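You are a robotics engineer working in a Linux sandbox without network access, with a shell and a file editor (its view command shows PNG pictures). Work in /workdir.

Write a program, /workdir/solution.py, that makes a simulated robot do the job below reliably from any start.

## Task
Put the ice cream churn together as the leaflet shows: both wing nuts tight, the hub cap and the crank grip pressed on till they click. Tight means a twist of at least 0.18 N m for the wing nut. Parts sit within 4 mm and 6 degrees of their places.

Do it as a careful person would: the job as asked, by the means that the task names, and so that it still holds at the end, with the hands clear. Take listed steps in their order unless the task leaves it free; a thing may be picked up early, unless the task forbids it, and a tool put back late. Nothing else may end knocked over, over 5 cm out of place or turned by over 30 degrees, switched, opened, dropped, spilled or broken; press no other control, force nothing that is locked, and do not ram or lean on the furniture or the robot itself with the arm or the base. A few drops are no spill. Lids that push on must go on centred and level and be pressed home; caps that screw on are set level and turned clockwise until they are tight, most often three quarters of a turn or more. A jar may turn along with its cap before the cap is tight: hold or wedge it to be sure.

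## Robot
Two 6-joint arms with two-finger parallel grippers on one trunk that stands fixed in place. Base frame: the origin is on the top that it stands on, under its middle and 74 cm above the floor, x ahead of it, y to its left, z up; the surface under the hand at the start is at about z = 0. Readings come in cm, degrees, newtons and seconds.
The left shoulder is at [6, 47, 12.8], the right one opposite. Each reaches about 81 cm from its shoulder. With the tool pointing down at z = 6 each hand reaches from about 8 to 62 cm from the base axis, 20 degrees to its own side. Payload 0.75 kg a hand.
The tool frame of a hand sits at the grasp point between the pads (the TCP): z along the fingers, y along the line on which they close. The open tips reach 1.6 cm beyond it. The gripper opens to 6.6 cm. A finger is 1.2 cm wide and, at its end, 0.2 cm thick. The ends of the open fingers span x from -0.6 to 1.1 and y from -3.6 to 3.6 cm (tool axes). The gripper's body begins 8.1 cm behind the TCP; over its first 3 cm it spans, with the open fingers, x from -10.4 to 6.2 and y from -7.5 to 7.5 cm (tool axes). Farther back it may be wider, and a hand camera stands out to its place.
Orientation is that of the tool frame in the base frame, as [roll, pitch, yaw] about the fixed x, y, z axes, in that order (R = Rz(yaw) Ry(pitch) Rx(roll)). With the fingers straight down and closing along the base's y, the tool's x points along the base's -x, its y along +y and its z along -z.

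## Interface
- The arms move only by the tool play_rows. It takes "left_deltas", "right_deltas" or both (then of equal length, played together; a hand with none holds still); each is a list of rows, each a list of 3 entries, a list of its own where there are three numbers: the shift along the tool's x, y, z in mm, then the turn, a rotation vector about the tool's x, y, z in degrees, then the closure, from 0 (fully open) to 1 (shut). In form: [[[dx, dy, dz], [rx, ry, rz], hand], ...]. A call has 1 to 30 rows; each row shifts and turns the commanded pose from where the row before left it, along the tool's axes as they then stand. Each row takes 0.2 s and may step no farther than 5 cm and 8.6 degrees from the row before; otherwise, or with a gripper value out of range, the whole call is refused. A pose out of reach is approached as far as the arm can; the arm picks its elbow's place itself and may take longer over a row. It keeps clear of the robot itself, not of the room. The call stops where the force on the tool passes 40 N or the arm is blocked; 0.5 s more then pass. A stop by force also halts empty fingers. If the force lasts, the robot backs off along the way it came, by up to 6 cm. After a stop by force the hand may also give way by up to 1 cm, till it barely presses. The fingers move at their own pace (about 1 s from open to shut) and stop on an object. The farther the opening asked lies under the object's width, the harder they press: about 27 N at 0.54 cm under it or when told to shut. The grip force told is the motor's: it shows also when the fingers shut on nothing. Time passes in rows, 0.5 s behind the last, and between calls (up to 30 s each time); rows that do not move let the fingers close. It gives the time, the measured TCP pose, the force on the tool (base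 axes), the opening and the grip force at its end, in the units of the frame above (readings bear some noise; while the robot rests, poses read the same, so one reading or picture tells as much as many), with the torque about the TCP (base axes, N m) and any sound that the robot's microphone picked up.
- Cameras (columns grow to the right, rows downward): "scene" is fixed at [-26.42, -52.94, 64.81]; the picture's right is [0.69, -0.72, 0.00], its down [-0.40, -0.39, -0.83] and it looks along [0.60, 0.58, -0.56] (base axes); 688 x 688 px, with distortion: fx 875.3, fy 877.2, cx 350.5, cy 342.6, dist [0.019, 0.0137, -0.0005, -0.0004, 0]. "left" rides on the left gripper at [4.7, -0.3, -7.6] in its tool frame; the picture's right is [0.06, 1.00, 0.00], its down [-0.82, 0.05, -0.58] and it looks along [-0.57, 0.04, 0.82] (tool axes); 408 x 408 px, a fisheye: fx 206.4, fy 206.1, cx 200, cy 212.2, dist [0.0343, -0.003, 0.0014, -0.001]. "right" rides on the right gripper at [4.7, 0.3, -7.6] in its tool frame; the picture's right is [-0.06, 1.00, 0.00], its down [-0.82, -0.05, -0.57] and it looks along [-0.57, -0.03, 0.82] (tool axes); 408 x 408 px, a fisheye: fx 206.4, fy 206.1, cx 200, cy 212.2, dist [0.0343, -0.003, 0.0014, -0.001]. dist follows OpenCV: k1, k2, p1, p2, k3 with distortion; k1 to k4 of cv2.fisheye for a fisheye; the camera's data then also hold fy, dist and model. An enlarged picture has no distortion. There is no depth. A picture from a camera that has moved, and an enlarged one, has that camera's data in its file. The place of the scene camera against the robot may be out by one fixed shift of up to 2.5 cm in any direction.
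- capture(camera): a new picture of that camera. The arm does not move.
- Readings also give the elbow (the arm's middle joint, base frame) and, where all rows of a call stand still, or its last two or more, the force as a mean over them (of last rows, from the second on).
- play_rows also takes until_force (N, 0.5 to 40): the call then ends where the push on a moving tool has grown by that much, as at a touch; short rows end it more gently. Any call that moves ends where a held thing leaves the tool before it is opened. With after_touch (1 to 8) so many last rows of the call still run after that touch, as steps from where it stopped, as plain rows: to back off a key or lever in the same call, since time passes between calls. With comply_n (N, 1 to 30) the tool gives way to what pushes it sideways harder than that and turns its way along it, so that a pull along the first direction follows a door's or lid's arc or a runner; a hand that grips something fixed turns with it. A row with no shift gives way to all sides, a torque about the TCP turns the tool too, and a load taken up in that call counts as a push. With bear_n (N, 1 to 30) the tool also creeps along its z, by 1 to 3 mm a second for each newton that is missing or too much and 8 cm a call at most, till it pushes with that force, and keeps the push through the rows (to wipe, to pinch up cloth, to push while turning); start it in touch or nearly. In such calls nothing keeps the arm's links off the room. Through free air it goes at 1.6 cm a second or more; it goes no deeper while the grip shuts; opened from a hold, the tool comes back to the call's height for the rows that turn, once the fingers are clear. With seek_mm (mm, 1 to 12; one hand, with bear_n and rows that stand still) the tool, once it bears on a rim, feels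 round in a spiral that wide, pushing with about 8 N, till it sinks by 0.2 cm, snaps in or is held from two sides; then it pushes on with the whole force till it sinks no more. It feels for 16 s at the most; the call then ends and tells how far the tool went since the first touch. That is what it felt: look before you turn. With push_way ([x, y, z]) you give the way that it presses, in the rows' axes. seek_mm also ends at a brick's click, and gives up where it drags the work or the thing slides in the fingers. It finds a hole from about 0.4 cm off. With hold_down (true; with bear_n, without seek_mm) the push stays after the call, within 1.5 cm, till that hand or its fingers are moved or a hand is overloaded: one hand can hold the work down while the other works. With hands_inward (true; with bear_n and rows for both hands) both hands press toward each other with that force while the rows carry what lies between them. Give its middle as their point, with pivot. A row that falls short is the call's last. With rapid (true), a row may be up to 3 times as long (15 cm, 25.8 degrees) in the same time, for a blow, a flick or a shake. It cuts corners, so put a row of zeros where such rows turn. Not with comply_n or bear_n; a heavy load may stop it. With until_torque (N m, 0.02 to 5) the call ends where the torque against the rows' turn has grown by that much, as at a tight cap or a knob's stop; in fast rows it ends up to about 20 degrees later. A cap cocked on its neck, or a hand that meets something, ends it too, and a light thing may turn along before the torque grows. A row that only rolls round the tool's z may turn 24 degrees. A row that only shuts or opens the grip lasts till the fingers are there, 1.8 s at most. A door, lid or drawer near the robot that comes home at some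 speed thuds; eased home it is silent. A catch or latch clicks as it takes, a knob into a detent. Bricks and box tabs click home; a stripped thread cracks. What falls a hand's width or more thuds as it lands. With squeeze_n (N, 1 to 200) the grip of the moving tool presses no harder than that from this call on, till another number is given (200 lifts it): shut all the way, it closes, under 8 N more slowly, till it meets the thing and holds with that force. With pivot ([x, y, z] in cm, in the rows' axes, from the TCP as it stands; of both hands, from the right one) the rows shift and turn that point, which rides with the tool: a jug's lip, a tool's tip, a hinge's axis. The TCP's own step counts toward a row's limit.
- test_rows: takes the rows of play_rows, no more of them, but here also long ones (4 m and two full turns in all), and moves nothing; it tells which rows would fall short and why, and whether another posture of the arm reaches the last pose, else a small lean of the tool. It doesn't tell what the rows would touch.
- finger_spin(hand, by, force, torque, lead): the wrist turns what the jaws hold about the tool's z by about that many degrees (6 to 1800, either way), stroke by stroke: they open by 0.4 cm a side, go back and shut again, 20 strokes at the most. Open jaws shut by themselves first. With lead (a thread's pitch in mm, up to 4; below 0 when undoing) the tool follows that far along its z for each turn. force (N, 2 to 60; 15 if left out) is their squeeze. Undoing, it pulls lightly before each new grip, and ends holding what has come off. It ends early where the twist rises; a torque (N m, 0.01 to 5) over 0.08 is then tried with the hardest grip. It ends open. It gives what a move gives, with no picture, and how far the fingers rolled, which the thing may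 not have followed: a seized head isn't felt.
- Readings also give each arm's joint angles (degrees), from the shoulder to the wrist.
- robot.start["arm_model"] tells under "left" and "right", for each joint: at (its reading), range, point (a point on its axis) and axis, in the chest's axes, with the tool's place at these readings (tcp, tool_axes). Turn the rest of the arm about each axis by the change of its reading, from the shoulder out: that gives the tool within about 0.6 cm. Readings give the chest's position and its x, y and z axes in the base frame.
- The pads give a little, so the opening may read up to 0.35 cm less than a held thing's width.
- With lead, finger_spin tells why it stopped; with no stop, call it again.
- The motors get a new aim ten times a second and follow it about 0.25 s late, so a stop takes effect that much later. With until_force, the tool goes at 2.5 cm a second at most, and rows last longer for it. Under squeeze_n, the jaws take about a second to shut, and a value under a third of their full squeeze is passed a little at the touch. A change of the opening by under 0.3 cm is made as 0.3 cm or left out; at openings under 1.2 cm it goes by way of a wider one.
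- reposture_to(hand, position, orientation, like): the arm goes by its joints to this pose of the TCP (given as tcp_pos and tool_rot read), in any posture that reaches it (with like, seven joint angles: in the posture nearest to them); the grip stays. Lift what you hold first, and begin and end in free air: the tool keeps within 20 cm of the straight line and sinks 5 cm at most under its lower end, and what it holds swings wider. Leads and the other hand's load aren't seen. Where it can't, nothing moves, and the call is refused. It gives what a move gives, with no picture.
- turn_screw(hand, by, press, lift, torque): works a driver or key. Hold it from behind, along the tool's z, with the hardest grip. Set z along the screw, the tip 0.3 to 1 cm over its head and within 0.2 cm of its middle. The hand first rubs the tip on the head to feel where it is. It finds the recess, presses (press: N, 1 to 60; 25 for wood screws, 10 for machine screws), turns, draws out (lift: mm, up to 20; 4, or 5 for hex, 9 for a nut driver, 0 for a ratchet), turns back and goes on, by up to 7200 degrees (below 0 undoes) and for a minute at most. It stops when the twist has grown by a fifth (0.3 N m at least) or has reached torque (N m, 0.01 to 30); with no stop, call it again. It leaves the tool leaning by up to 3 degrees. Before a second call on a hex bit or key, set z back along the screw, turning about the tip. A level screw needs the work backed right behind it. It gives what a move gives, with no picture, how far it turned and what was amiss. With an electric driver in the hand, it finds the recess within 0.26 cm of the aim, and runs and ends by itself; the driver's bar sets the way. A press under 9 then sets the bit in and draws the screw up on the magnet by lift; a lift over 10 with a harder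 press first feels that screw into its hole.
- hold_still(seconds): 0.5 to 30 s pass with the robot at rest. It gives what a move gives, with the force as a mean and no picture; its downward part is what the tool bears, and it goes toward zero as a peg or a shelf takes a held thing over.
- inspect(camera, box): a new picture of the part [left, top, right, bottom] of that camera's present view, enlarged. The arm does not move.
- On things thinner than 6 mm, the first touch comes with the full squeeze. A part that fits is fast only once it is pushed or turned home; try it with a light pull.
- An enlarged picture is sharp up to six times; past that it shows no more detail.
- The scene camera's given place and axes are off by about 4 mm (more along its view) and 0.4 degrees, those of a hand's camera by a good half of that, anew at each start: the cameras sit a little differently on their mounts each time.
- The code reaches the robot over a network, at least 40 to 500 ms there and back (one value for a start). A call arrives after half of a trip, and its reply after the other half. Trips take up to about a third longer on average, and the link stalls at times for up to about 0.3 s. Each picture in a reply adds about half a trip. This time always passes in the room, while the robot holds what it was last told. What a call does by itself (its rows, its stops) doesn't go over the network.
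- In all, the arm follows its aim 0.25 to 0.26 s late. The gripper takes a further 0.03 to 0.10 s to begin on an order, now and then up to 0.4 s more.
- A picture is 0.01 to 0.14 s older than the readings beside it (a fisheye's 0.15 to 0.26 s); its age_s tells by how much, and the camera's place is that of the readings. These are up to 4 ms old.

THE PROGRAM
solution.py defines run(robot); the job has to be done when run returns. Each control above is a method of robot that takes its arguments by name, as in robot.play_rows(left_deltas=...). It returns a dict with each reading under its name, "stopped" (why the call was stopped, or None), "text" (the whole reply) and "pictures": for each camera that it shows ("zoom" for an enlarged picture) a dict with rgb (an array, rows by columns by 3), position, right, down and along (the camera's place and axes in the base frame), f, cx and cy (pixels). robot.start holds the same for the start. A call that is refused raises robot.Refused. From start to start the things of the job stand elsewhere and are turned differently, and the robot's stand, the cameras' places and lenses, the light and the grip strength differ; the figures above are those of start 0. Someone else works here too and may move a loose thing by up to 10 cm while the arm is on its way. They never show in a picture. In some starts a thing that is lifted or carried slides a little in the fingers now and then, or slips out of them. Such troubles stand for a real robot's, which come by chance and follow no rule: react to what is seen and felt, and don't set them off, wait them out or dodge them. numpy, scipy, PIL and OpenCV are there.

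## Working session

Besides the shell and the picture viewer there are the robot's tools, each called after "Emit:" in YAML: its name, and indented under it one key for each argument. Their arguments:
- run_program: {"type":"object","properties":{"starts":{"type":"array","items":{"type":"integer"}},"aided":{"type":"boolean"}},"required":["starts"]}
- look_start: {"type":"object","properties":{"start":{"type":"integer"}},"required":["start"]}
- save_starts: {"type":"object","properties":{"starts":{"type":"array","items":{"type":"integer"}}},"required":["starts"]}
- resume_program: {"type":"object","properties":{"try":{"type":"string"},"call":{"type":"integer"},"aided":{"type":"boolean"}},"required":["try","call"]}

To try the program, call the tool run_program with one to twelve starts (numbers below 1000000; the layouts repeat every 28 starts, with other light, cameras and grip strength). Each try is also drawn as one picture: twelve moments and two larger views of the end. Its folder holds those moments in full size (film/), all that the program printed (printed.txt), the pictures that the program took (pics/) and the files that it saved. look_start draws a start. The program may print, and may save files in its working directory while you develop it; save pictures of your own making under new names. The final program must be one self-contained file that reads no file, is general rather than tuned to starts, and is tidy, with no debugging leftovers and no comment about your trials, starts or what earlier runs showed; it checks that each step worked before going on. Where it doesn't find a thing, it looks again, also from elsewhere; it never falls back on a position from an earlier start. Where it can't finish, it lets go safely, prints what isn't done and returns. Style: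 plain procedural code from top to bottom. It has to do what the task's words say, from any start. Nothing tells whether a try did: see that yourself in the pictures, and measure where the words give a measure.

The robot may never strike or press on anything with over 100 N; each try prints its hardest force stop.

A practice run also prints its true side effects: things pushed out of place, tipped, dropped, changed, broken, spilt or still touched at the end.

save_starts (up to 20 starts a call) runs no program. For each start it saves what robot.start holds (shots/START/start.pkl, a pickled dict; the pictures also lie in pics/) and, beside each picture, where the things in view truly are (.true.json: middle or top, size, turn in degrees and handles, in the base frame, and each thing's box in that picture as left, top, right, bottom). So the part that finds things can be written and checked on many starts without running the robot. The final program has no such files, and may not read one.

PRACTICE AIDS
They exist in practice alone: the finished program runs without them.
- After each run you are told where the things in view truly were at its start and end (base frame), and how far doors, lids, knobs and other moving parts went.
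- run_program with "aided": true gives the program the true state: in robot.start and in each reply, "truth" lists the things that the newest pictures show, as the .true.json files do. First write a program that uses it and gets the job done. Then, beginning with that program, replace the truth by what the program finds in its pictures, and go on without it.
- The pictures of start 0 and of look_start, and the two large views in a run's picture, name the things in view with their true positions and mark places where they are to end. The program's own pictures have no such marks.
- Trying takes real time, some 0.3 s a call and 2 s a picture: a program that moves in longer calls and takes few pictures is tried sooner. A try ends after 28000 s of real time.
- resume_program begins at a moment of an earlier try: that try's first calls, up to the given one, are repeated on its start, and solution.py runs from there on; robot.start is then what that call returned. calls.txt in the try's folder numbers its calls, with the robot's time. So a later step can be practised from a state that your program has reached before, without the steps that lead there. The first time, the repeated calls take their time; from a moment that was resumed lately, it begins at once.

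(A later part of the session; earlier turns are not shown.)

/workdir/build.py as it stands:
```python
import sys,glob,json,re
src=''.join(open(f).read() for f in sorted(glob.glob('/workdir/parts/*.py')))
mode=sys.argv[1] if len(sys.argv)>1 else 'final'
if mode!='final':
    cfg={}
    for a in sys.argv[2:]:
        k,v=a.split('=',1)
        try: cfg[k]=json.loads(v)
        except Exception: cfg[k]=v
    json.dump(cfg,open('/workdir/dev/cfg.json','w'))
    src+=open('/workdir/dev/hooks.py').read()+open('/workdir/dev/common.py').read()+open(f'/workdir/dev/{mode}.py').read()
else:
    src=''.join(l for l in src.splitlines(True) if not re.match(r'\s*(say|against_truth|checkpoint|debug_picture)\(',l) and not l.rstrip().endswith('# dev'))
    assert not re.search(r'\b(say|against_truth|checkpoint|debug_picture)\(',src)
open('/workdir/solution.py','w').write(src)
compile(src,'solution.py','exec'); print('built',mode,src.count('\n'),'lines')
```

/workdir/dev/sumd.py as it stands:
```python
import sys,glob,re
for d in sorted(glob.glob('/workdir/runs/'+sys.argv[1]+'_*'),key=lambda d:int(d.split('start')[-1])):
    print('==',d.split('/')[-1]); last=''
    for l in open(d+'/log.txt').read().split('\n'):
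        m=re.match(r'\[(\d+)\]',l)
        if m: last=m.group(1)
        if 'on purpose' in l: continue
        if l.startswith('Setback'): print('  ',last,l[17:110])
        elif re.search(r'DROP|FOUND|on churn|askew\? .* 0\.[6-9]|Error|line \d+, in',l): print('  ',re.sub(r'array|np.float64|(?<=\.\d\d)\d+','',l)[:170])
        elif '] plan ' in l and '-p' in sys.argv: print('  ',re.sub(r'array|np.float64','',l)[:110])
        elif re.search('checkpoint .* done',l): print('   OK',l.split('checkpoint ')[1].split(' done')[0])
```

Emit:
run_program:
  starts: [120,128,129,130,131,132]
  aided: true

```text
start 120: the program ran to its end; ended at 1065 s after 614 calls; force stops 0; side effects: none; picture: runs/052_start120/film.png
truly, at the start (base frame, cm): churn tub middle [26.7, -6.2, 8.8], turned -90.0 degrees; freezer can middle [17.7, 30.4, 5.8], turned 61.0 degrees; dasher middle [42.0, 2.8, 9.0], turned 97.0 degrees; can lid middle [12.2, 12.4, 1.2], turned 11.0 degrees; churn bridge middle [41.4, -25.2, 0.6], turned -72.0 degrees; brass bush middle [19.7, 21.4, 1.1], turned 158.0 degrees; churn crank middle [10.4, 3.3, 1.4], turned 158.0 degrees; wing nut middle [43.5, -8.4, 0.8], turned -105.0 degrees; wing nut middle [23.0, -24.9, 0.8], turned -28.0 degrees; hub cap middle [36.5, -6.0, 0.9], turned -133.0 degrees; crank grip middle [10.7, -8.6, 1.2], turned 1.0 degrees; dasher block middle [36.8, 19.5, 1.2], turned -90.0 degrees; pump collar middle [32.8, -59.0, 1.7], turned -90.0 degrees; square pump jar middle [34.8, -68.0, 5.3], turned -84.0 degrees; ice cream churn leaflet middle [58.0, -7.9, 13.3], turned -91.0 degrees; dosing cup middle [23.3, -66.0, 2.6], turned -90.0 degrees
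truly, at the end (base frame, cm): churn tub middle [26.7, -6.2, 8.8], turned -90.0 degrees; freezer can middle [26.7, -6.3, 7.6], turned -61.0 degrees; dasher middle [9.8, -20.9, 2.0], turned 1.0 degrees; can lid middle [12.2, 12.4, 1.2], turned 11.0 degrees; churn bridge middle [41.4, -25.2, 0.6], turned -72.0 degrees; brass bush middle [19.7, 21.4, 1.1], turned 158.0 degrees; churn crank middle [10.4, 3.3, 1.4], turned 158.0 degrees; wing nut middle [44.3, -7.1, 0.7], turned -146.0 degrees; wing nut middle [23.0, -24.9, 0.8], turned -28.0 degrees; hub cap middle [36.5, -6.0, 0.9], turned -133.0 degrees; crank grip middle [10.7, -8.6, 1.2], turned 1.0 degrees; dosing cup middle [23.3, -66.0, 2.6], turned -90.0 degrees; pump stand middle [27.3, -85.0, 1.5], turned -90.0 degrees; square pump jar middle [34.8, -68.0, 5.3], turned -84.0 degrees; pump collar middle [32.8, -59.0, 1.7], turned -90.0 degrees
Setback with the can: dropped on purpose.
Setback with the can: the can is not on its seat.
Setback with the dasher: the dasher is not as it was.
Setback with the dasher: dropped on purpose.
Setback with the dasher: the dasher has slid in the fingers.
Setback with the dasher: the dasher is not as it was.
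Setback with the dasher: the dasher is not as it was.
Setback with the dasher: the dasher is not as it was.
Setback with the dasher: the dasher is not as it was.
Not done: dasher, lid, bridge, bush, first nut, second nut, crank, cap, grip.

start 128: the program ran to its end; ended at 3127 s after 1704 calls; force stops 1, the hardest at 42 N; side effects: ch dasher was dropped, not set down; ch bush was dropped, not set down; ch bridge was dropped, not set down; ch can was dropped, not set down; picture: runs/052_start128/film.png
truly, at the start (base frame, cm): churn tub middle [24.5, 6.7, 8.8], turned -1.0 degrees; freezer can middle [29.6, 20.7, 5.8], turned 97.0 degrees; dasher middle [38.3, 10.1, 9.0], turned -74.0 degrees; can lid middle [25.6, 31.8, 1.2], turned 107.0 degrees; churn bridge middle [44.0, -30.6, 0.6], turned -49.0 degrees; brass bush middle [45.3, 8.5, 1.1], turned 12.0 degrees; churn crank middle [32.8, -10.7, 1.4], turned -35.0 degrees; wing nut middle [24.8, -14.9, 0.8], turned -124.0 degrees; wing nut middle [49.5, 3.3, 0.8], turned 70.0 degrees; hub cap middle [19.4, -34.2, 0.9], turned -36.0 degrees; crank grip middle [46.2, -15.0, 1.2], turned 12.0 degrees; ice cream churn leaflet middle [62.7, 5.0, 13.3], turned -90.0 degrees; dasher block middle [41.8, 29.5, 1.2], turned -90.0 degrees; pump collar middle [37.8, -49.0, 1.7], turned -90.0 degrees
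truly, at the end (base frame, cm): churn tub middle [24.5, 6.7, 8.8], turned -1.0 degrees; freezer can middle [24.6, 6.7, 7.6], turned 33.0 degrees; can lid middle [24.5, 6.7, 14.1], turned 164.0 degrees; churn bridge middle [24.4, 6.7, 16.2], turned 180.0 degrees; brass bush middle [24.4, 6.7, 16.8], turned -130.0 degrees; churn crank middle [22.0, 6.7, 19.1], turned 178.0 degrees; wing nut middle [32.7, 6.6, 18.4], turned 44.0 degrees; wing nut middle [16.3, 6.8, 18.4], turned 16.0 degrees; hub cap middle [24.4, 6.7, 20.1], turned 25.0 degrees; crank grip middle [19.3, 6.8, 20.5], turned 130.0 degrees; pump stand middle [32.3, -75.0, 1.5], turned -90.0 degrees; dosing cup middle [28.3, -56.0, 2.6], turned -90.0 degrees; square pump jar middle [39.8, -58.0, 5.3], turned -84.0 degrees; pump collar middle [37.8, -49.0, 1.7], turned -90.0 degrees
Setback with the can: dropped on purpose.
Setback with the dasher: dropped on purpose.
Setback with the lid: dropped on purpose.
Setback with the bridge: dropped on purpose.
Setback with the bush: dropped on purpose.
Setback with the bush: stopped in row 3 (left hand): the force on the tool passed its limit at 42 N (the readings are from after the stop); the commanded pose is now the measured one.
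Setback with the first nut: dropped on purpose.
Setback with the second nut: the second nut is not as it was.
Setback with the crank: dropped on purpose.
Setback with the crank: the crank is not as it was.
Setback with the crank: the crank has slid in the fingers.
Setback with the crank: the crank is not as it was.
Setback with the crank: the crank is not as it was.
Setback with the crank: the crank cannot be set down as it is held.
Setback with the cap: dropped on purpose.
Setback with the grip: dropped on purpose.
The churn is together.

start 129: the program ran to its end; ended at 2647 s after 1691 calls; force stops 0; side effects: ch can was dropped, not set down; ch dasher was dropped, not set down; ch bridge was dropped, not set down; picture: runs/052_start129/film.png
truly, at the start (base frame, cm): churn tub middle [25.6, -0.2, 8.8], turned -88.0 degrees; freezer can middle [17.7, 31.2, 5.8], turned 102.0 degrees; dasher middle [27.3, 24.3, 9.0], turned -156.0 degrees; can lid middle [39.5, 9.4, 1.2], turned 119.0 degrees; churn bridge middle [30.6, -23.0, 0.6], turned 64.0 degrees; brass bush middle [12.4, 18.0, 1.1], turned 153.0 degrees; churn crank middle [40.0, 1.1, 1.4], turned -15.0 degrees; wing nut middle [22.9, 14.1, 0.8], turned 173.0 degrees; wing nut middle [10.4, -0.1, 0.8], turned -164.0 degrees; hub cap middle [7.2, -24.6, 0.9], turned -47.0 degrees; crank grip middle [36.7, -6.8, 1.2], turned -33.0 degrees; dasher block middle [36.8, 24.5, 1.2], turned -90.0 degrees; ice cream churn leaflet middle [56.9, 3.9, 13.3], turned -87.0 degrees
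truly, at the end (base frame, cm): churn tub middle [25.6, -0.2, 8.8], turned -88.0 degrees; freezer can middle [25.6, -0.1, 7.6], turned -24.0 degrees; dasher middle [25.6, 0.0, 11.2], turned 96.0 degrees; can lid middle [25.6, 0.0, 13.9], turned 72.0 degrees; churn bridge middle [25.6, -0.1, 16.2], turned 92.0 degrees; brass bush middle [25.6, -0.1, 16.8], turned 138.0 degrees; churn crank middle [25.7, -2.4, 19.1], turned -87.0 degrees; wing nut middle [25.3, 8.0, 18.4], turned -118.0 degrees; wing nut middle [25.9, -8.4, 18.4], turned 17.0 degrees; hub cap middle [25.6, -0.1, 20.1], turned -8.0 degrees; crank grip middle [25.9, -5.1, 20.5], turned 179.0 degrees; dosing cup middle [23.3, -61.0, 2.6], turned -90.0 degrees; pump stand middle [27.3, -80.0, 1.5], turned -90.0 degrees; square pump jar middle [34.8, -63.0, 5.3], turned -84.0 degrees; pump collar middle [32.8, -54.0, 1.7], turned -90.0 degrees; pump barrel middle [34.8, -94.0, 6.1], turned -90.0 degrees
Setback with the can: dropped on purpose.
Setback with the dasher: the dasher is not as it was.
Setback with the dasher: dropped on purpose.
Setback with the lid: dropped on purpose.
Setback with the lid: the lid is not as it was.
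Setback with the lid: no clear way for the left arm.
Setback with the lid: the lid cannot be set down as it is held.
Setback with the bridge: dropped on purpose.
Setback with the bush: dropped on purpose.
Setback with the first nut: dropped on purpose.
Setback with the crank: dropped on purpose.
Setback with the cap: dropped on purpose.
Setback with the grip: the grip is not as it was.
Setback with the grip: stopped in row 1 (right hand): the held thing left the tool; the commanded pose is now the measured one.
Setback with the grip: dropped on purpose.
The churn is together.

start 130: the program ran to its end; ended at 1286 s after 879 calls; force stops 0; side effects: ch dasher was dropped, not set down; ch bush was dropped, not set down; ch bridge was dropped, not set down; ch can was dropped, not set down; picture: runs/052_start130/film.png
truly, at the start (base frame, cm): churn tub middle [20.8, 3.2, 8.8], turned -169.0 degrees; freezer can middle [29.7, 42.8, 5.8], turned 148.0 degrees; dasher middle [38.5, 10.5, 9.0], turned 13.0 degrees; can lid middle [11.7, 27.6, 1.2], turned 3.0 degrees; churn bridge middle [44.0, -11.6, 0.6], turned 76.0 degrees; brass bush middle [20.2, 26.7, 1.1], turned 66.0 degrees; churn crank middle [50.6, -26.7, 1.4], turned 36.0 degrees; wing nut middle [20.2, -9.5, 0.8], turned 156.0 degrees; wing nut middle [23.2, -36.9, 0.8], turned 175.0 degrees; hub cap middle [28.6, -16.2, 0.9], turned 45.0 degrees; crank grip middle [13.0, -12.6, 1.2], turned 150.0 degrees; dasher block middle [41.8, 29.5, 1.2], turned -90.0 degrees; pump collar middle [37.8, -49.0, 1.7], turned -90.0 degrees
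truly, at the end (base frame, cm): churn tub middle [20.8, 3.2, 8.8], turned -169.0 degrees; freezer can middle [20.8, 3.1, 7.6], turned 99.0 degrees; dasher middle [20.8, 3.1, 11.2], turned -168.0 degrees; can lid middle [20.9, 3.1, 14.0], turned -44.0 degrees; churn bridge middle [20.8, 3.2, 16.2], turned 11.0 degrees; brass bush middle [20.7, 7.3, 6.7], turned 70.0 degrees; churn crank middle [50.6, -26.7, 1.4], turned 36.0 degrees; wing nut middle [20.2, -9.5, 0.8], turned 156.0 degrees; wing nut middle [23.2, -36.9, 0.8], turned 175.0 degrees; hub cap middle [28.6, -16.2, 0.9], turned 45.0 degrees; crank grip middle [13.0, -12.6, 1.2], turned 150.0 degrees; pump collar middle [37.8, -49.0, 1.7], turned -90.0 degrees; square pump jar middle [39.8, -58.0, 5.3], turned -84.0 degrees; dosing cup middle [28.3, -56.0, 2.6], turned -90.0 degrees; pump stand middle [32.3, -75.0, 1.5], turned -90.0 degrees; flavor pump leaflet middle [62.7, -75.0, 13.3], turned -90.0 degrees
Setback with the can: dropped on purpose.
Setback with the can: the can is not as it was.
Setback with the can: the can is not as it was.
Setback with the dasher: dropped on purpose.
Setback with the lid: dropped on purpose.
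Setback with the bridge: dropped on purpose.
Setback with the bush: dropped on purpose.

start 131: the program ran to its end; ended at 1972 s after 1219 calls; force stops 0; side effects: none; picture: runs/052_start131/film.png
truly, at the start (base frame, cm): churn tub middle [31.3, 15.0, 8.8], turned -90.0 degrees; freezer can middle [44.8, 22.0, 5.8], turned 145.0 degrees; dasher middle [8.2, 25.4, 9.0], turned 43.0 degrees; can lid middle [26.3, 35.6, 1.2], turned -102.0 degrees; churn bridge middle [41.5, -15.6, 0.6], turned 176.0 degrees; brass bush middle [42.3, 9.3, 1.1], turned 53.0 degrees; churn crank middle [9.7, -6.7, 1.4], turned -66.0 degrees; wing nut middle [38.2, 2.2, 0.8], turned 88.0 degrees; wing nut middle [24.3, 1.4, 0.8], turned 59.0 degrees; hub cap middle [34.1, -5.4, 0.9], turned 70.0 degrees; crank grip middle [9.0, 4.3, 1.2], turned 19.0 degrees; dasher block middle [41.8, 39.5, 1.2], turned -90.0 degrees; ice cream churn leaflet middle [61.9, 11.7, 13.3], turned -91.0 degrees; pump collar middle [37.8, -39.0, 1.7], turned -90.0 degrees
truly, at the end (base frame, cm): churn tub middle [31.2, 15.0, 8.8], turned -90.0 degrees; freezer can middle [31.2, 15.0, 7.6], turned -13.0 degrees; dasher middle [31.2, 14.9, 11.2], turned 179.0 degrees; can lid middle [31.2, 14.9, 14.0], turned -104.0 degrees; churn bridge middle [31.2, 14.9, 16.2], turned -90.0 degrees; brass bush middle [31.2, 14.9, 16.9], turned 155.0 degrees; churn crank middle [22.5, 19.0, 1.0], turned 77.0 degrees; wing nut middle [31.2, 23.2, 18.4], turned 43.0 degrees; wing nut middle [31.3, 6.7, 18.4], turned 40.0 degrees; hub cap middle [34.1, -5.4, 0.9], turned 70.0 degrees; crank grip middle [9.0, 4.3, 1.2], turned 19.0 degrees; pump stand middle [32.3, -65.0, 1.5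], turned -90.0 degrees; pump barrel middle [39.8, -79.0, 6.1], turned -90.0 degrees; dosing cup middle [28.3, -46.0, 2.6], turned -90.0 degrees; pump plunger middle [39.8, -88.5, 6.0], turned -90.0 degrees; drying block middle [39.8, -86.0, 1.7], turned -90.0 degrees
Setback with the can: dropped on purpose.
Setback with the dasher: the dasher has slid in the fingers.
Setback with the dasher: stopped in row 5 (left hand): the held thing left the tool; the commanded pose is now the measured one.
Setback with the dasher: dropped on purpose.
Setback with the lid: dropped on purpose.
Setback with the bridge: dropped on purpose.
Setback with the bush: dropped on purpose.
Setback with the first nut: dropped on purpose.
Setback with the first nut: the first nut is not as it was.
Setback with the second nut: the second nut is not as it was.
Setback with the crank: dropped on purpose.
Setback with the crank: no grasp leads the crank to its place.
Setback with the crank: no grasp leads the crank to its place.
Setback with the crank: no grasp leads the crank to its place.
Setback with the crank: no grasp leads the crank to its place.
Setback with the crank: no grasp leads the crank to its place.
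Setback with the crank: no grasp leads the crank to its place.
Not done: crank, cap, grip.

start 132: the program ran to its end; ended at 1863 s after 1208 calls; force stops 0; side effects: none; picture: runs/052_start132/film.png
truly, at the start (base frame, cm): churn tub middle [27.5, -4.4, 8.8], turned -9.0 degrees; freezer can middle [23.8, 36.5, 5.8], turned -112.0 degrees; dasher middle [24.3, 16.0, 9.0], turned 62.0 degrees; can lid middle [44.9, 4.1, 1.2], turned -27.0 degrees; churn bridge middle [36.9, -32.6, 0.6], turned 172.0 degrees; brass bush middle [32.8, 7.8, 1.1], turned -106.0 degrees; churn crank middle [19.6, -37.0, 1.4], turned 147.0 degrees; wing nut middle [37.6, -41.2, 0.8], turned -60.0 degrees; wing nut middle [25.1, -22.6, 0.8], turned -121.0 degrees; hub cap middle [29.8, -18.9, 0.9], turned 89.0 degrees; crank grip middle [10.1, -15.5, 1.2], turned -53.0 degrees; pump collar middle [37.8, -59.0, 1.7], turned -90.0 degrees; dosing cup middle [28.3, -66.0, 2.6], turned -90.0 degrees; dasher block middle [41.8, 19.5, 1.2], turned -90.0 degrees; square pump jar middle [39.8, -68.0, 5.3], turned -84.0 degrees
truly, at the end (base frame, cm): churn tub middle [27.5, -4.5, 8.8], turned -9.0 degrees; freezer can middle [27.6, -4.5, 7.6], turned 35.0 degrees; can lid middle [27.6, -4.5, 13.9], turned -33.0 degrees; churn bridge middle [27.5, -4.4, 16.2], turned 171.0 degrees; brass bush middle [27.5, -4.4, 16.8], turned -103.0 degrees; churn crank middle [25.1, -4.0, 19.1], turned 172.0 degrees; wing nut middle [19.4, -3.1, 18.4], turned 126.0 degrees; wing nut middle [35.5, -5.8, 18.4], turned -39.0 degrees; hub cap middle [27.5, -4.4, 20.1], turned -98.0 degrees; crank grip middle [22.4, -3.6, 20.5], turned 171.0 degrees; dosing cup middle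 [28.3, -66.0, 2.6], turned -90.0 degrees; pump stand middle [32.3, -85.0, 1.5], turned -90.0 degrees; square pump jar middle [39.8, -68.0, 5.3], turned -84.0 degrees; pump collar middle [37.8, -59.0, 1.7], turned -90.0 degrees
Setback with the can: dropped on purpose.
Setback with the dasher: dropped on purpose.
Setback with the lid: dropped on purpose.
Setback with the bridge: dropped on purpose.
Setback with the bush: the bush cannot be set down as it is held.
Setback with the bush: dropped on purpose.
Setback with the first nut: dropped on purpose.
Setback with the crank: dropped on purpose.
Setback with the cap: dropped on purpose.
Setback with the grip: dropped on purpose.
The churn is together.
```

```bash
cd /workdir; cp -r parts parts_bak_052; python dev/sumd.py 052 -p > /tmp/s52.txt; awk '/start120/,/start128/' /tmp/s52.txt | cut -c1-170; awk '/start131/,/start132/' /tmp/s52.txt | awk '/DROP crank/,0' | cut -c1-170; awk '/start128/,/start129/' /tmp/s52.txt | awk '/DROP crank/,/OK crank/' | cut -c1-170
```

```text
== 052_start120
   [53] plan can left tilt 20 None at [0.21 0.   9.74] 
   [72] DROP can way [25.48 -5.15 26.72] lean 10 tub [27.03 -6.29]
   [93]   on churn? can 0.77 [-0.36 -0.51  0.67] 11.89
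   99 can: the can is not on its seat.
   [101] plan can right tilt 0 None at [0.  0.  9.7] 
   OK can
   [156] plan dasher right tilt 28 None at [ 0.07  0.12 13.74] 
   162 dasher: the dasher is not as it was.
   [187] FOUND  ['dasher'] [([42.0, 2.8, 9.0], 97.0, 0)] (([42.47,  2.63,  8.98]), (0.11))
   [187] plan dasher right tilt 28 None at [ 0.07  0.12 13.74] 
   [209] DROP dasher way [40.15 -0.28 17.57] lean 1 tub [27.15 -6.44]
   [369] NOTFOUND  ['dasher', 'first nut'] [([42.8, -12.8, 2.5], 17.0, 90)] 
   [377]   askew? scene [ 44.  -12.4   0.5] dasher 0.73 90.80
   [378]   askew? scene [ 43.28 -13.06   2.42] dasher 0.67 98.96
   [398]   askew? right [ 44.4 -13.2   0.5] dasher 0.64 94.43
   [409]   askew? right [40.8 -4.4  0.5] dasher 0.65 85.72
   [411]   askew? right [ 44.4 -16.4   0.5] dasher 0.61 97.87
   [412]   askew? right [ 43.17 -12.98   2.06] dasher 0.65 92.87
   [427]   askew? left [ 44.4 -14.4   0.5] dasher 0.66 88.74
   [428]   askew? left [ 43.21 -12.83   2.71] dasher 0.68 92.16
   [475] FOUND askew ['dasher'] [([42.8, -12.8, 2.5], 17.0, 90)] (([ 43.4 , -13.15,   2.54]), (89.61))
   [475] plan dasher right tilt -81 (([  8.  , -26.  ,   2.47]), 89) at [-0.03  0.1   8.99] PINCH
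   495 dasher: the dasher has slid in the fingers.
   [522] plan dasher right tilt -81 (([ 8.  , 26.  ,  2.53]), 90) at [0.   0.1  8.99] PINCH
   528 dasher: the dasher is not as it was.
   [550] FOUND  ['dasher', 'first nut'] [([9.8, -20.9, 2.0], 1.0, 90)] (([ 10.43, -21.04,   2.02]), (90.61))
   [550] plan dasher right tilt -90 (([ 16.98, -22.  ,   1.93]), 90) at [-0.21 -0.21 14.  ] 
   556 dasher: the dasher is not as it was.
   [575] FOUND  ['dasher'] [([9.8, -20.9, 2.0], 1.0, 90)] (([ 10.49, -21.02,   2.01]), (90.67))
   [575] plan dasher right tilt -90 (([ 16.98, -22.  ,   1.93]), 90) at [-0.21 -0.21 14.  ] 
   585 dasher: the dasher is not as it was.
   [604] FOUND  ['dasher'] [([9.8, -20.9, 2.0], 1.0, 90)] (([ 10.4 , -21.03,   2.29]), (91.62))
   [604] plan dasher right tilt -92 (([  8.  , -26.  ,   2.79]), 91) at [-0.    0.1   8.97] PINCH
   610 dasher: the dasher is not as it was.
== 052_start128
   [1043] DROP crank way [29.96 19.49 28.18] lean 2 tub [30.97 15.24]
   [1061]   on churn? crank 0.59 [-4.03  1.93 -1.74] 59.45
   [1088] FOUND  ['crank'] [([22.5, 19.0, 1.0], 77.0, 90)] (([22.3 , 19.27,  0.96]), (91.87))
   1088 crank: no grasp leads the crank to its place.
   [1114] FOUND  ['crank'] [([22.5, 19.0, 1.0], 77.0, 90)] (([22.3 , 19.26,  0.96]), (91.86))
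   1114 crank: no grasp leads the crank to its place.
   [1140] FOUND  ['crank'] [([22.5, 19.0, 1.0], 77.0, 90)] (([22.3 , 19.26,  0.98]), (92.09))
   1140 crank: no grasp leads the crank to its place.
   [1166] FOUND  ['crank'] [([22.5, 19.0, 1.0], 77.0, 90)] (([22.32, 19.26,  0.98]), (91.98))
   1166 crank: no grasp leads the crank to its place.
   [1192] FOUND  ['crank'] [([22.5, 19.0, 1.0], 77.0, 90)] (([22.3 , 19.25,  0.96]), (91.93))
   1192 crank: no grasp leads the crank to its place.
   [1218] FOUND  ['crank'] [([22.5, 19.0, 1.0], 77.0, 90)] (([22.31, 19.26,  0.94]), (92.16))
   1218 crank: no grasp leads the crank to its place.
== 052_start132
   [1101] DROP crank way [20.02  3.8  27.61] lean 4 tub [24.21  6.63]
   [1120]   on churn? crank 0.33 [ 0.37  0.06 -0.25] 122.64
   [1207] FOUND  ['crank'] [([29.7, -2.7, 0.8], 150.0, 166)] (([30.09, -2.11,  1.37]), (0.01))
   [1207] plan crank right tilt 28 None at [-0.04 -0.02  0.99] 
   1213 crank: the crank is not as it was.
   [1215] plan crank left tilt 20 None at [0.03 0.02 0.99] 
   1241 crank: the crank has slid in the fingers.
   [1263] plan crank left tilt 10 None at [ 0.02 -0.    1.  ] 
   1270 crank: the crank is not as it was.
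   [1272] plan crank left tilt -171 (([ 16.  , -10.  ,   0.99]), 56) at [0.02 0.1  0.89] PINCH
   [1309] plan crank right tilt -18 (([ 18.  , -10.  ,   0.91]), 49) at [0.03 0.1  0.9 ] PINCH
   1318 crank: the crank is not as it was.
   [1320] plan crank right tilt -20 None at [0.03 0.02 0.99] 
   1338 crank: the crank cannot be set down as it is held.
   [1360] plan crank right tilt -30 None at [0.04 0.03 0.99] 
   OK crank
```

```bash
cd /workdir && python build.py && wc -l solution.py && python -m pyflakes solution.py; sed -n 1,400p solution.py
```

```text
built final 2286 lines
2286 solution.py
"""Put the ice cream churn together with two arms.

Every part has a model whose edges are fitted to the pictures. One Kalman filter keeps the places of the
parts together with the errors of the cameras and arms. Lengths are in cm, angles in degrees.
"""
import cv2
import numpy as np
from scipy.spatial.transform import Rotation

rad, deg = np.radians, np.degrees
chance = np.random.default_rng(0)


# ---------------------------------------------------------------- poses: 4 x 4 matrices, or stacks of them

def shift(x, y=None, z=None):
    p = np.asarray(x, float) if y is None else np.stack(np.broadcast_arrays(x, y, z), -1)
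    T = np.tile(np.eye(4), p.shape[:-1] + (1, 1))
    T[..., :3, 3] = p
    return T


def about(i, j, angle):
    a = rad(angle)
    T = np.tile(np.eye(4), np.shape(a) + (1, 1))
    T[..., i, i] = T[..., j, j] = np.cos(a)
    T[..., j, i], T[..., i, j] = np.sin(a), -np.sin(a)
    return T


def rx(angle):
    return about(1, 2, angle)


def ry(angle):
    return about(2, 0, angle)


def rz(angle):
    return about(0, 1, angle)


def pose(R, p=(0, 0, 0)):
    T = shift(p)
    T[:3, :3] = R[:3, :3]
    return T


def inv(T):
    return np.linalg.inv(T)


def apply(T, P):
    return np.asarray(P) @ T[:3, :3].T + T[:3, 3]


def norm(v):
    return np.linalg.norm(v, axis=-1)


def unit(v):
    return np.asarray(v) / (norm(v)[..., None] + 1e-12)


def wrap(angle, period=360):
    return (angle + period / 2) % period - period / 2


def turn(vector):
    return pose(cv2.Rodrigues(rad(np.asarray(vector, float)))[0])


def turn_of(T):
    return Rotation.from_matrix(T[:3, :3]).as_rotvec(degrees=True)


def heading(v):
    return deg(np.arctan2(v[..., 1], v[..., 0]))


def lean(T):
    """The angle between a frame's z axis and the vertical."""
    return deg(np.arccos(np.clip(T[..., 2, 2], -1, 1)))


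def leaning(T, tilt):
    """The pose, tipped by the shortest way until it leans by this angle."""
    return T @ turn(unit(np.cross((0, 0, 1), T[2, :3])) * (lean(T) - tilt))


def skew(v):
    return np.array([[0, -v[2], v[1]], [v[2], 0, -v[0]], [-v[1], v[0], 0]])


def twist(x):
    """The pose that a screw motion (shift, turn in radians) leads to."""
    a, K = norm(x[3:]) + 1e-6, skew(x[3:])
    carry = np.eye(3) + (1 - np.cos(a)) / a ** 2 * K + (a - np.sin(a)) / a ** 3 * K @ K
    return pose(turn(deg(x[3:])), carry @ x[:3])


def adjoint(T):
    """Carries a twist from the frame T into its parent frame."""
    R = T[:3, :3]
    return np.block([[R, skew(T[:3, 3]) @ R], [np.zeros((3, 3)), R]])


def spread(T, length, angle):
    """Six twists: shifts along the axes of T and turns about them, of the given sizes."""
    return adjoint(T) * np.r_[np.broadcast_to(length, 3), rad(np.broadcast_to(angle, 3))]


def between(A, B, parts):
    """Poses on the straight way from A to B, at these parts of it."""
    v = turn_of(inv(A) @ B)
    return np.array([pose(A @ turn(v * t), A[:3, 3] + (B[:3, 3] - A[:3, 3]) * t) for t in parts])


# ---------------------------------------------------------------- the arms

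HANDS = ('left', 'right')
SHOULDER = {'left': np.array([6, 47, 12.8]), 'right': np.array([6, -47, 12.8])}
UPPER_ARM, FOREARM, WRIST_TO_TCP = 30.594, 30.0, 20.0
JOINT_LOW = np.array([-170, -75, 16, -160, 14, -170])
JOINT_HIGH = np.array([170, 77, 158, 160, 121, 170])
JOINT_AXES = (2, 1, 1, 2, 1, 2)
FULL_OPENING = 6.6


def links(hand, q):
    """The frames of the six joints; the last one lies at the TCP."""
    waist = shift(SHOULDER[hand]) @ rz(q[..., 0])
    shoulder = waist @ ry(q[..., 1])
    elbow = shoulder @ shift(0, 0, UPPER_ARM) @ ry(q[..., 2])
    forearm = elbow @ shift(0, 0, FOREARM) @ rz(q[..., 3])
    wrist = forearm @ ry(q[..., 4])
    return waist, shoulder, elbow, forearm, wrist, wrist @ rz(q[..., 5]) @ shift(0, 0, WRIST_TO_TCP)


def forward(hand, q):
    return links(hand, q)[5]


def inverse(hand, T):
    """Joint angles for tool poses; beyond its reach the arm comes out stretched, which is out of range."""
    w = T[..., :3, 3] - T[..., :3, 2] * WRIST_TO_TCP - SHOULDER[hand]
    d, waist = norm(w), heading(w)
    elbow = deg(np.arccos(np.clip((d * d - UPPER_ARM ** 2 - FOREARM ** 2) / (2 * UPPER_ARM * FOREARM), -1, 1)))
    rise = np.arccos(np.clip((d * d + UPPER_ARM ** 2 - FOREARM ** 2) / (2 * UPPER_ARM * d), -1, 1))
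    shoulder = deg(np.arctan2(norm(w[..., :2]), w[..., 2]) - rise)
    M = ry(-shoulder - elbow) @ rz(-waist) @ T
    roll = deg(np.arctan2(M[..., 2, 1], -M[..., 2, 0]))
    return np.stack([waist, shoulder, elbow, heading(M[..., :3, 2]), lean(M), roll], -1)


def joint_room(q):
    """How far the joints are from the nearest end of their range."""
    return np.minimum(q - JOINT_LOW, JOINT_HIGH - q).min(-1)


def joint_twists(hand, q):
    """The tool's twist in the base frame for one degree of each joint."""
    return rad(np.stack([adjoint(F)[:, 3 + k] for F, k in zip(links(hand, q), JOINT_AXES)], 1))


def read_pose(reply, hand):
    return pose(Rotation.from_euler('xyz', reply[hand + '_tool_rot'], degrees=True).as_matrix(), reply[hand + '_tcp_pos'])


def pointing(bearing, tilt):
    """A tool that points down, tilted toward a bearing; a positive tilt lowers the camera's side."""
    return rz(bearing) @ ry(180 - np.asarray(tilt))


# ---------------------------------------------------------------- meshes, for the edges that a camera sees

def circle(r, x=0.0, n=32):
    t = np.arange(n) * 2 * np.pi / n
    return r * (1 + (np.pi / n) ** 2 / 3) * np.stack([np.cos(t), np.sin(t)], 1) + [x, 0]


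def slab(hx, hy, r=0.0, x=0.0, y=0.0):
    """The outline of a rectangle of these half sizes, with corners of radius r."""
    n = 6 if r else 1
    t = np.concatenate([np.linspace(0, np.pi / 2, n) + i * np.pi / 2 for i in range(4)])
    corners = np.repeat([[1, 1], [-1, 1], [-1, -1], [1, -1]], n, 0) * [hx - r, hy - r]
    return corners + r * np.stack([np.cos(t), np.sin(t)], 1) + [x, y]


def level(outline, z):
    return np.column_stack([outline, np.full(len(outline), z)])


def loft(rings, hides=True):
    """A skin over rings of points. Each edge names its two points and its two faces."""
    rings = np.array(rings, float)
    a = np.arange(rings.shape[0] * rings.shape[1]).reshape(rings.shape[:2])
    b = np.roll(a, -1, 1)
    faces = np.stack([a[:-1], b[:-1], b[1:], a[1:]], -1).reshape(-1, 4)
    edges = np.vstack([np.stack([a[1:-1], b[1:-1], a[:-2], a[1:-1]], -1).reshape(-1, 4),
                       np.stack([a[:-1], a[1:], a[:-1], np.roll(a[:-1], 1, 1)], -1).reshape(-1, 4)])
    return dict(points=rings.reshape(-1, 3), faces=faces, edges=edges, hides=np.full(len(faces), hides))


def capped(rings):
    ends = [ring.mean(0) + (ring - ring.mean(0)) * 1e-3 for ring in (rings[0], rings[-1])]
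    return loft([ends[0], *rings, ends[1]])


def lathe(*profile, x=0.0, n=32):
    return loft([level(circle(max(r, 1e-3), x, n), z) for r, z in profile])


def prism(outline, z0, z1):
    return capped([level(outline, z0), level(outline, z1)])


def hole(outline, z0, z1):
    wider = outline + (outline - outline.mean(0)) * 0.05
    return loft([level(wider, z1), level(outline, z1), level(outline, z0), level(wider, z0)], hides=False)


def moved(piece, T):
    return dict(piece, points=apply(T, piece['points']))


def mesh(*pieces):
    first_point = np.cumsum([0] + [len(p['points']) for p in pieces])
    first_face = np.cumsum([0] + [len(p['faces']) for p in pieces])
    V = np.vstack([p['points'] for p in pieces])
    F = np.vstack([p['faces'] + i for p, i in zip(pieces, first_point)])
    E = np.vstack([p['edges'] + [i, i, j, j] for p, i, j in zip(pieces, first_point, first_face)])
    N = unit(1e6 * np.cross(V[F[:, 2]] - V[F[:, 0]], V[F[:, 3]] - V[F[:, 1]]))
    middle = (V.min(0) + V.max(0)) / 2
    return dict(points=V, faces=F, edges=E, normals=N, offsets=(N * V[F].mean(1)).sum(1),
                hides=np.concatenate([p['hides'] for p in pieces]), sharp=(N[E[:, 2]] * N[E[:, 3]]).sum(1) < 0.91,
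                middle=middle, radius=norm(V - middle).max())


# ---------------------------------------------------------------- the parts; each has its origin under its axis

STUD_X, STUD_TOP, CRANK_THROW, LEAFLET_SLOPE = 8.2, 17.56, 5.0, 60.0
WING = np.array([(0.74, 0.17), (1.19, 0.32), (1.78, 1.11), (1.77, 1.69), (1.49, 1.93), (1.12, 1.78), (0.68, 0.98)])
PADDLE = (prism(slab(0.355, 0.2, x=2.175), 0, 9.07), prism(slab(0.71, 0.2, x=1.11), 0, 0.78),
          prism(slab(0.71, 0.2, x=1.11), 8.1, 8.9))
MESHES = {
    'tub': mesh(lathe((0, 0.1), (6.58, 0.1), (6.58, 1.05), (5.72, 1.05), (5.86, 2.78), (5.89, 2.78), (5.97, 3.78),
                      (5.94, 3.78), (6.24, 7.6), (6.27, 7.6), (6.35, 8.6), (6.32, 8.6), (6.4, 9.68), (5.52, 9.68),
                      (4.8, 1.05), (0, 1.05), n=48),
                lathe((4.32, 1.2), (4.32, 3.12), (3.5, 3.12), (3.1, 1.9), (3.1, 1.2)),
                *[prism(slab(0.88, 1.05, 0.2, x), 0.3, 15.38) for x in (STUD_X, -STUD_X)],
                *[lathe((0.3, 15.38), (0.3, 17.41), (0.18, STUD_TOP), (0, STUD_TOP), x=x, n=16) for x in (STUD_X, -STUD_X)]),
    'can': mesh(lathe((0, 0), (2.74, 0), (2.945, 0.2), (2.945, 11.52), (2.71, 11.52), (2.71, 0.3), (0, 0.3), n=48)),
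    'dasher': mesh(lathe((0, 0), (0.5, 0), (0.5, 15.48), (0, 15.48), n=24), prism(slab(0.34, 0.34), 15.48, 16.85),
                   lathe((0.3, 16.85), (0.3, 17.85), (0.22, 17.95), (0, 17.95), n=16),
                   *[moved(piece, rz(a)) for piece in PADDLE for a in (0, 90, 180, 270)]),
    'lid': mesh(lathe((0.54, 0.1), (0.54, 0), (2.52, 0), (2.52, 0.6), (3.0, 0.6), (3.0, 0.91), (1.2, 0.91), (1.2, 2.19),
                      (0.54, 2.19), (0.54, 0.1), n=40)),
    'bridge': mesh(prism(slab(9.585, 1.683, 0.81), 0, 1.08), hole(circle(1.0), 0, 1.08),
                   *[hole(circle(0.365, x, 24), 0, 1.08) for x in (STUD_X, -STUD_X)]),
    'bush': mesh(lathe((0.6, 0.1), (0.6, 0), (0.91, 0), (0.91, 1.0), (1.342, 1.0), (1.342, 2.01), (0.6, 2.01), (0.6, 0.1))),
    'nut': mesh(lathe((0.41, 0.1), (0.41, 0), (0.78, 0), (0.78, 1.0), (0.41, 1.0), (0.41, 0.1)),
                *[moved(prism(WING, -0.19, 0.19), rz(a) @ rx(90)) for a in (0, 180)]),
    'crank': mesh(lathe((0, 0), (1.187, 0), (1.187, 1.35), (0, 1.35)), hole(slab(0.376, 0.376), 0, 1.35),
                  prism(slab(2.86, 0.72, 0.719, 2.86), 0, 0.7),
                  lathe((0.4, 0.7), (0.4, 2.66), (0.32, 2.74), (0, 2.74), x=CRANK_THROW, n=24)),
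    'cap': mesh(lathe((0, 0.9), (0.34, 0.9), (0.34, 0), (0.942, 0), (0.942, 1.39), (0.6, 1.69), (0, 1.69))),
    'grip': mesh(lathe((0, 1.5), (0.42, 1.5), (0.42, 0), (1.05, 0), (1.055, 2.12), (1.3, 3.0), (1.2, 3.7), (0.7, 4.1), (0, 4.1))),
    'block': mesh(prism(slab(8.5, 4.0, 0.3), 0, 2.4)),
    'leaflet': mesh(moved(prism(slab(21, 15.0, y=15.0), -0.3, 0), rx(LEAFLET_SLOPE))),
}

# The room that each takes up, as rounded boxes: x of the middle, half length, half width, corner radius, bottom, top.
BOXES = {
    'tub': [(0, 6.5, 6.5, 6.5, 0, 9.7), *[(x, 0.9, 1.05, 0.2, 0, 15.4) for x in (STUD_X, -STUD_X)],
            *[(x, 0.3, 0.3, 0.3, 15.4, STUD_TOP) for x in (STUD_X, -STUD_X)]],
    'can': [(0, 2.95, 2.95, 2.95, 0, 11.55)],
    'dasher': [(0, 2.55, 2.55, 2.55, 0, 9.1), (0, 0.5, 0.5, 0.5, 9.1, 17.95)],
    'lid': [(0, 3, 3, 3, 0, 0.91), (0, 1.2, 1.2, 1.2, 0.91, 2.2)],
    'bridge': [(0, 9.6, 1.7, 0.8, 0, 1.08)],
    'bush': [(0, 1.35, 1.35, 1.35, 0, 2.0)],
    'nut': [(0, 0.78, 0.78, 0.78, 0, 1.0), (0, 1.78, 0.2, 0.1, 0.5, 1.93)],
    'crank': [(0, 1.19, 1.19, 1.19, 0, 1.35), (2.86, 2.86, 0.72, 0.7, 0, 0.7), (CRANK_THROW, 0.4, 0.4, 0.4, 0.7, 2.75)],
    'cap': [(0, 0.95, 0.95, 0.95, 0, 1.7)],
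    'grip': [(0, 1.05, 1.05, 1.05, 0, 2.3), (0, 1.3, 1.3, 1.3, 2.3, 4.1)],
    'block': [(0, 8.5, 4.0, 0.3, 0, 2.4)],
}
ROUND = ('can', 'lid', 'bush', 'cap', 'grip')
# The turn about its axis after which each looks the same.
SYMMETRY = {'tub': 180, 'block': 180, 'leaflet': 360, 'dasher': 90, 'bridge': 180, 'nut': 180, 'crank': 360, **dict.fromkeys(ROUND, 15)}
# The tilts about its x axis at which each can rest, the upright one first.
RESTING_TILTS = {'tub': (0,), 'block': (0,), 'leaflet': (0,), 'can': (0, 90, 180), 'dasher': (0, 90), 'lid': (0, 180), 'bridge': (0,),
                 'bush': (0, 90, 67, 180), 'nut': (0, 90, 122, 180), 'crank': (0, 90, -90), 'cap': (0, 90, 180), 'grip': (0, 85)}


def kind(name):
    return name.split()[-1]


def on_its_side(T):
    return abs(T[2, 2]) < 0.7


def on_table(name, T):
    """The pose, raised or lowered until the part touches the table."""
    return shift(0, 0, -apply(T, MESHES[kind(name)]['points'])[:, 2].min()) @ T


RESTS = {name: [on_table(name, rx(tilt) @ shift(-MESHES[name]['middle'])) for tilt in tilts] for name, tilts in RESTING_TILTS.items()}
# On its side, the dasher mostly lies on two of its paddles.
RESTS['dasher'].insert(1, on_table('dasher', RESTS['dasher'][1] @ rz(45)))


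# ---------------------------------------------------------------- the hands

# Sections of a finger in the tool's frame: z, its span in x, and its span in y beyond half the opening.
FINGER = np.array([(-7.4, -2.6, 1.9, 0.55, 3.2), (-5.4, -2.5, 2.5, 0.45, 3.5), (-4.1, -2.1, 2.8, 0.4, 3.5),
                   (-3.2, -1.65, 1.86, 0.38, 2.18), (-1.4, -0.98, 1.5, 0.18, 1.35), (1.6, -0.14, 0.9, 0.0, 0.02)])
# Balls (x, y, z, radius) that cover the rail, the camera, its unused twin mount and the wrist; and the mast.
HAND_BALLS = np.array([(x, y, -9.4, 2.0) for x in (-1.2, 1.2) for y in np.linspace(-6, 6, 7)]
                      + [(5.1, 0, -8.6, 1.6), (3.4, 0, -10.2, 1.6), (-9.2, 1, -11.2, 3.3), (-9.2, -1, -11.2, 3.3),
                         (-5, 0, -12, 2.5), (0, 0, -12.8, 3.6), (0, 0, -16.5, 3.9), (0, 0, -20, 4.6)])
MAST_BALLS = np.array([(-0.22 * z, 0, z, 5.3 if z < 8 else 2.8) for z in np.arange(1.0, 70, 3)])
CAMERA_MOUNT = {'left': shift(4.717, -0.285, -7.548) @ turn([-28.072, -26.426, 83.634]),
                'right': shift(4.694, 0.29, -7.531) @ turn([-26.864, -28.53, 90.214])}


def finger_rings(opening, side, sections=FINGER, fat=0.0):
    return [level(slab((x1 - x0) / 2 + fat, (y1 - y0) / 2 + fat, 0, (x0 + x1) / 2, side * (opening + y0 + y1) / 2), z)
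            for z, x0, x1, y0, y1 in sections]


def finger_mesh(opening, fat=0.0):
    return mesh(*[capped(finger_rings(opening, side, fat=fat)) for side in (1, -1)])


def fingertip_mesh(opening):
    return mesh(*[loft(finger_rings(opening, side, FINGER[-3:])) for side in (1, -1)],
                *[capped(finger_rings(opening, side, FINGER[[-1, -1]] + [[-0.02, 0, 0, 0, 0], [0] * 5])) for side in (1, -1)])


def finger_points(opening):
    heights = (1.6, 1.1, 0.5, -0.3, -1.4, -2.4, -3.4, -4.5, -5.6, -6.6)
    sections = np.array([np.interp(heights, FINGER[:, 0], column) for column in FINGER.T]).T
    corners = np.array([ring for side in (1, -1) for ring in finger_rings(opening, side, sections)])
    return level(np.concatenate([corners, (corners + np.roll(corners, 1, 1)) / 2]).reshape(-1, 3), 0)


def hand_balls(opening):
    return np.vstack([finger_points(opening), HAND_BALLS])


def arm_balls(hand, q):
    """Balls along the upper arm and the forearm, in the base frame."""
    _, shoulder, elbow, wrist = [F[..., None, :3, 3] for F in links(hand, q)[:4]]
    t = np.linspace(0, 1, 8)[:-1, None]
    middles = np.concatenate([shoulder + (elbow - shoulder) * t, elbow + (wrist - elbow) * t], -2)
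    radii = np.array([5, 4.5, 4.5, 5, 5.5, 6.5, 7, 6.5, 5, 4.3, 4.3, 4, 3.7, 3.7])[:, None]
    return np.concatenate([middles, np.broadcast_to(radii, middles.shape[:-1] + (1,))], -1)


def carried(T, balls):
    """The balls, moved by a pose or by each of a stack of poses."""
    middles = balls[:, :3] @ np.swapaxes(T[..., :3, :3], -1, -2) + T[..., None, :3, 3]
    return np.concatenate([middles, np.broadcast_to(balls[:, 3:], middles.shape[:-1] + (1,))], -1)


# ---------------------------------------------------------------- fitting a mesh to a picture

TONES = np.array([[1 / 3, 1 / 3, 1 / 3], [1.5, -1.5, 0], [0.6, 0.6, -1.2]], np.float32).T


def given_pose(picture):
    U, _, V = np.linalg.svd(np.array([picture['right'], picture['down'], picture['along']]).T)
    return pose(U @ V, picture['position'])


def pixels(picture, X):
    """Where points, given in the camera's frame, show in its picture."""
    d = picture.get('dist')
    if picture.get('model') == 'fisheye':
        r = norm(X[..., :2]) + 1e-12
        t = np.arctan2(r, X[..., 2])
        s = t * np.polyval([d[3], d[2], d[1], d[0], 1], t * t) / r
        x, y = X[..., 0] * s, X[..., 1] * s
    else:
        depth = np.maximum(X[..., 2], 1e-3)
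        x, y = X[..., 0] / depth, X[..., 1] / depth
        if d is not None:
            r2 = np.minimum(x * x + y * y, 2)
            k = np.polyval([d[4], d[1], d[0], 1], r2)
            x, y = (x * k + 2 * d[2] * x * y + d[3] * (r2 + 2 * x * x), y * k + d[2] * (r2 + 2 * y * y) + 2 * d[3] * x * y)
    return np.stack([picture['f'] * x + picture['cx'], picture.get('fy', picture['f']) * y + picture['cy']], -1)


def in_view(picture, X, border=3):
    u = pixels(picture, X)
    inside = ((u > border) & (u < len(picture['rgb']) - 1 - border)).all(-1)
    return inside & (X[..., 2] > 0.45 * norm(X))
python3.13: No module named pyflakes
```

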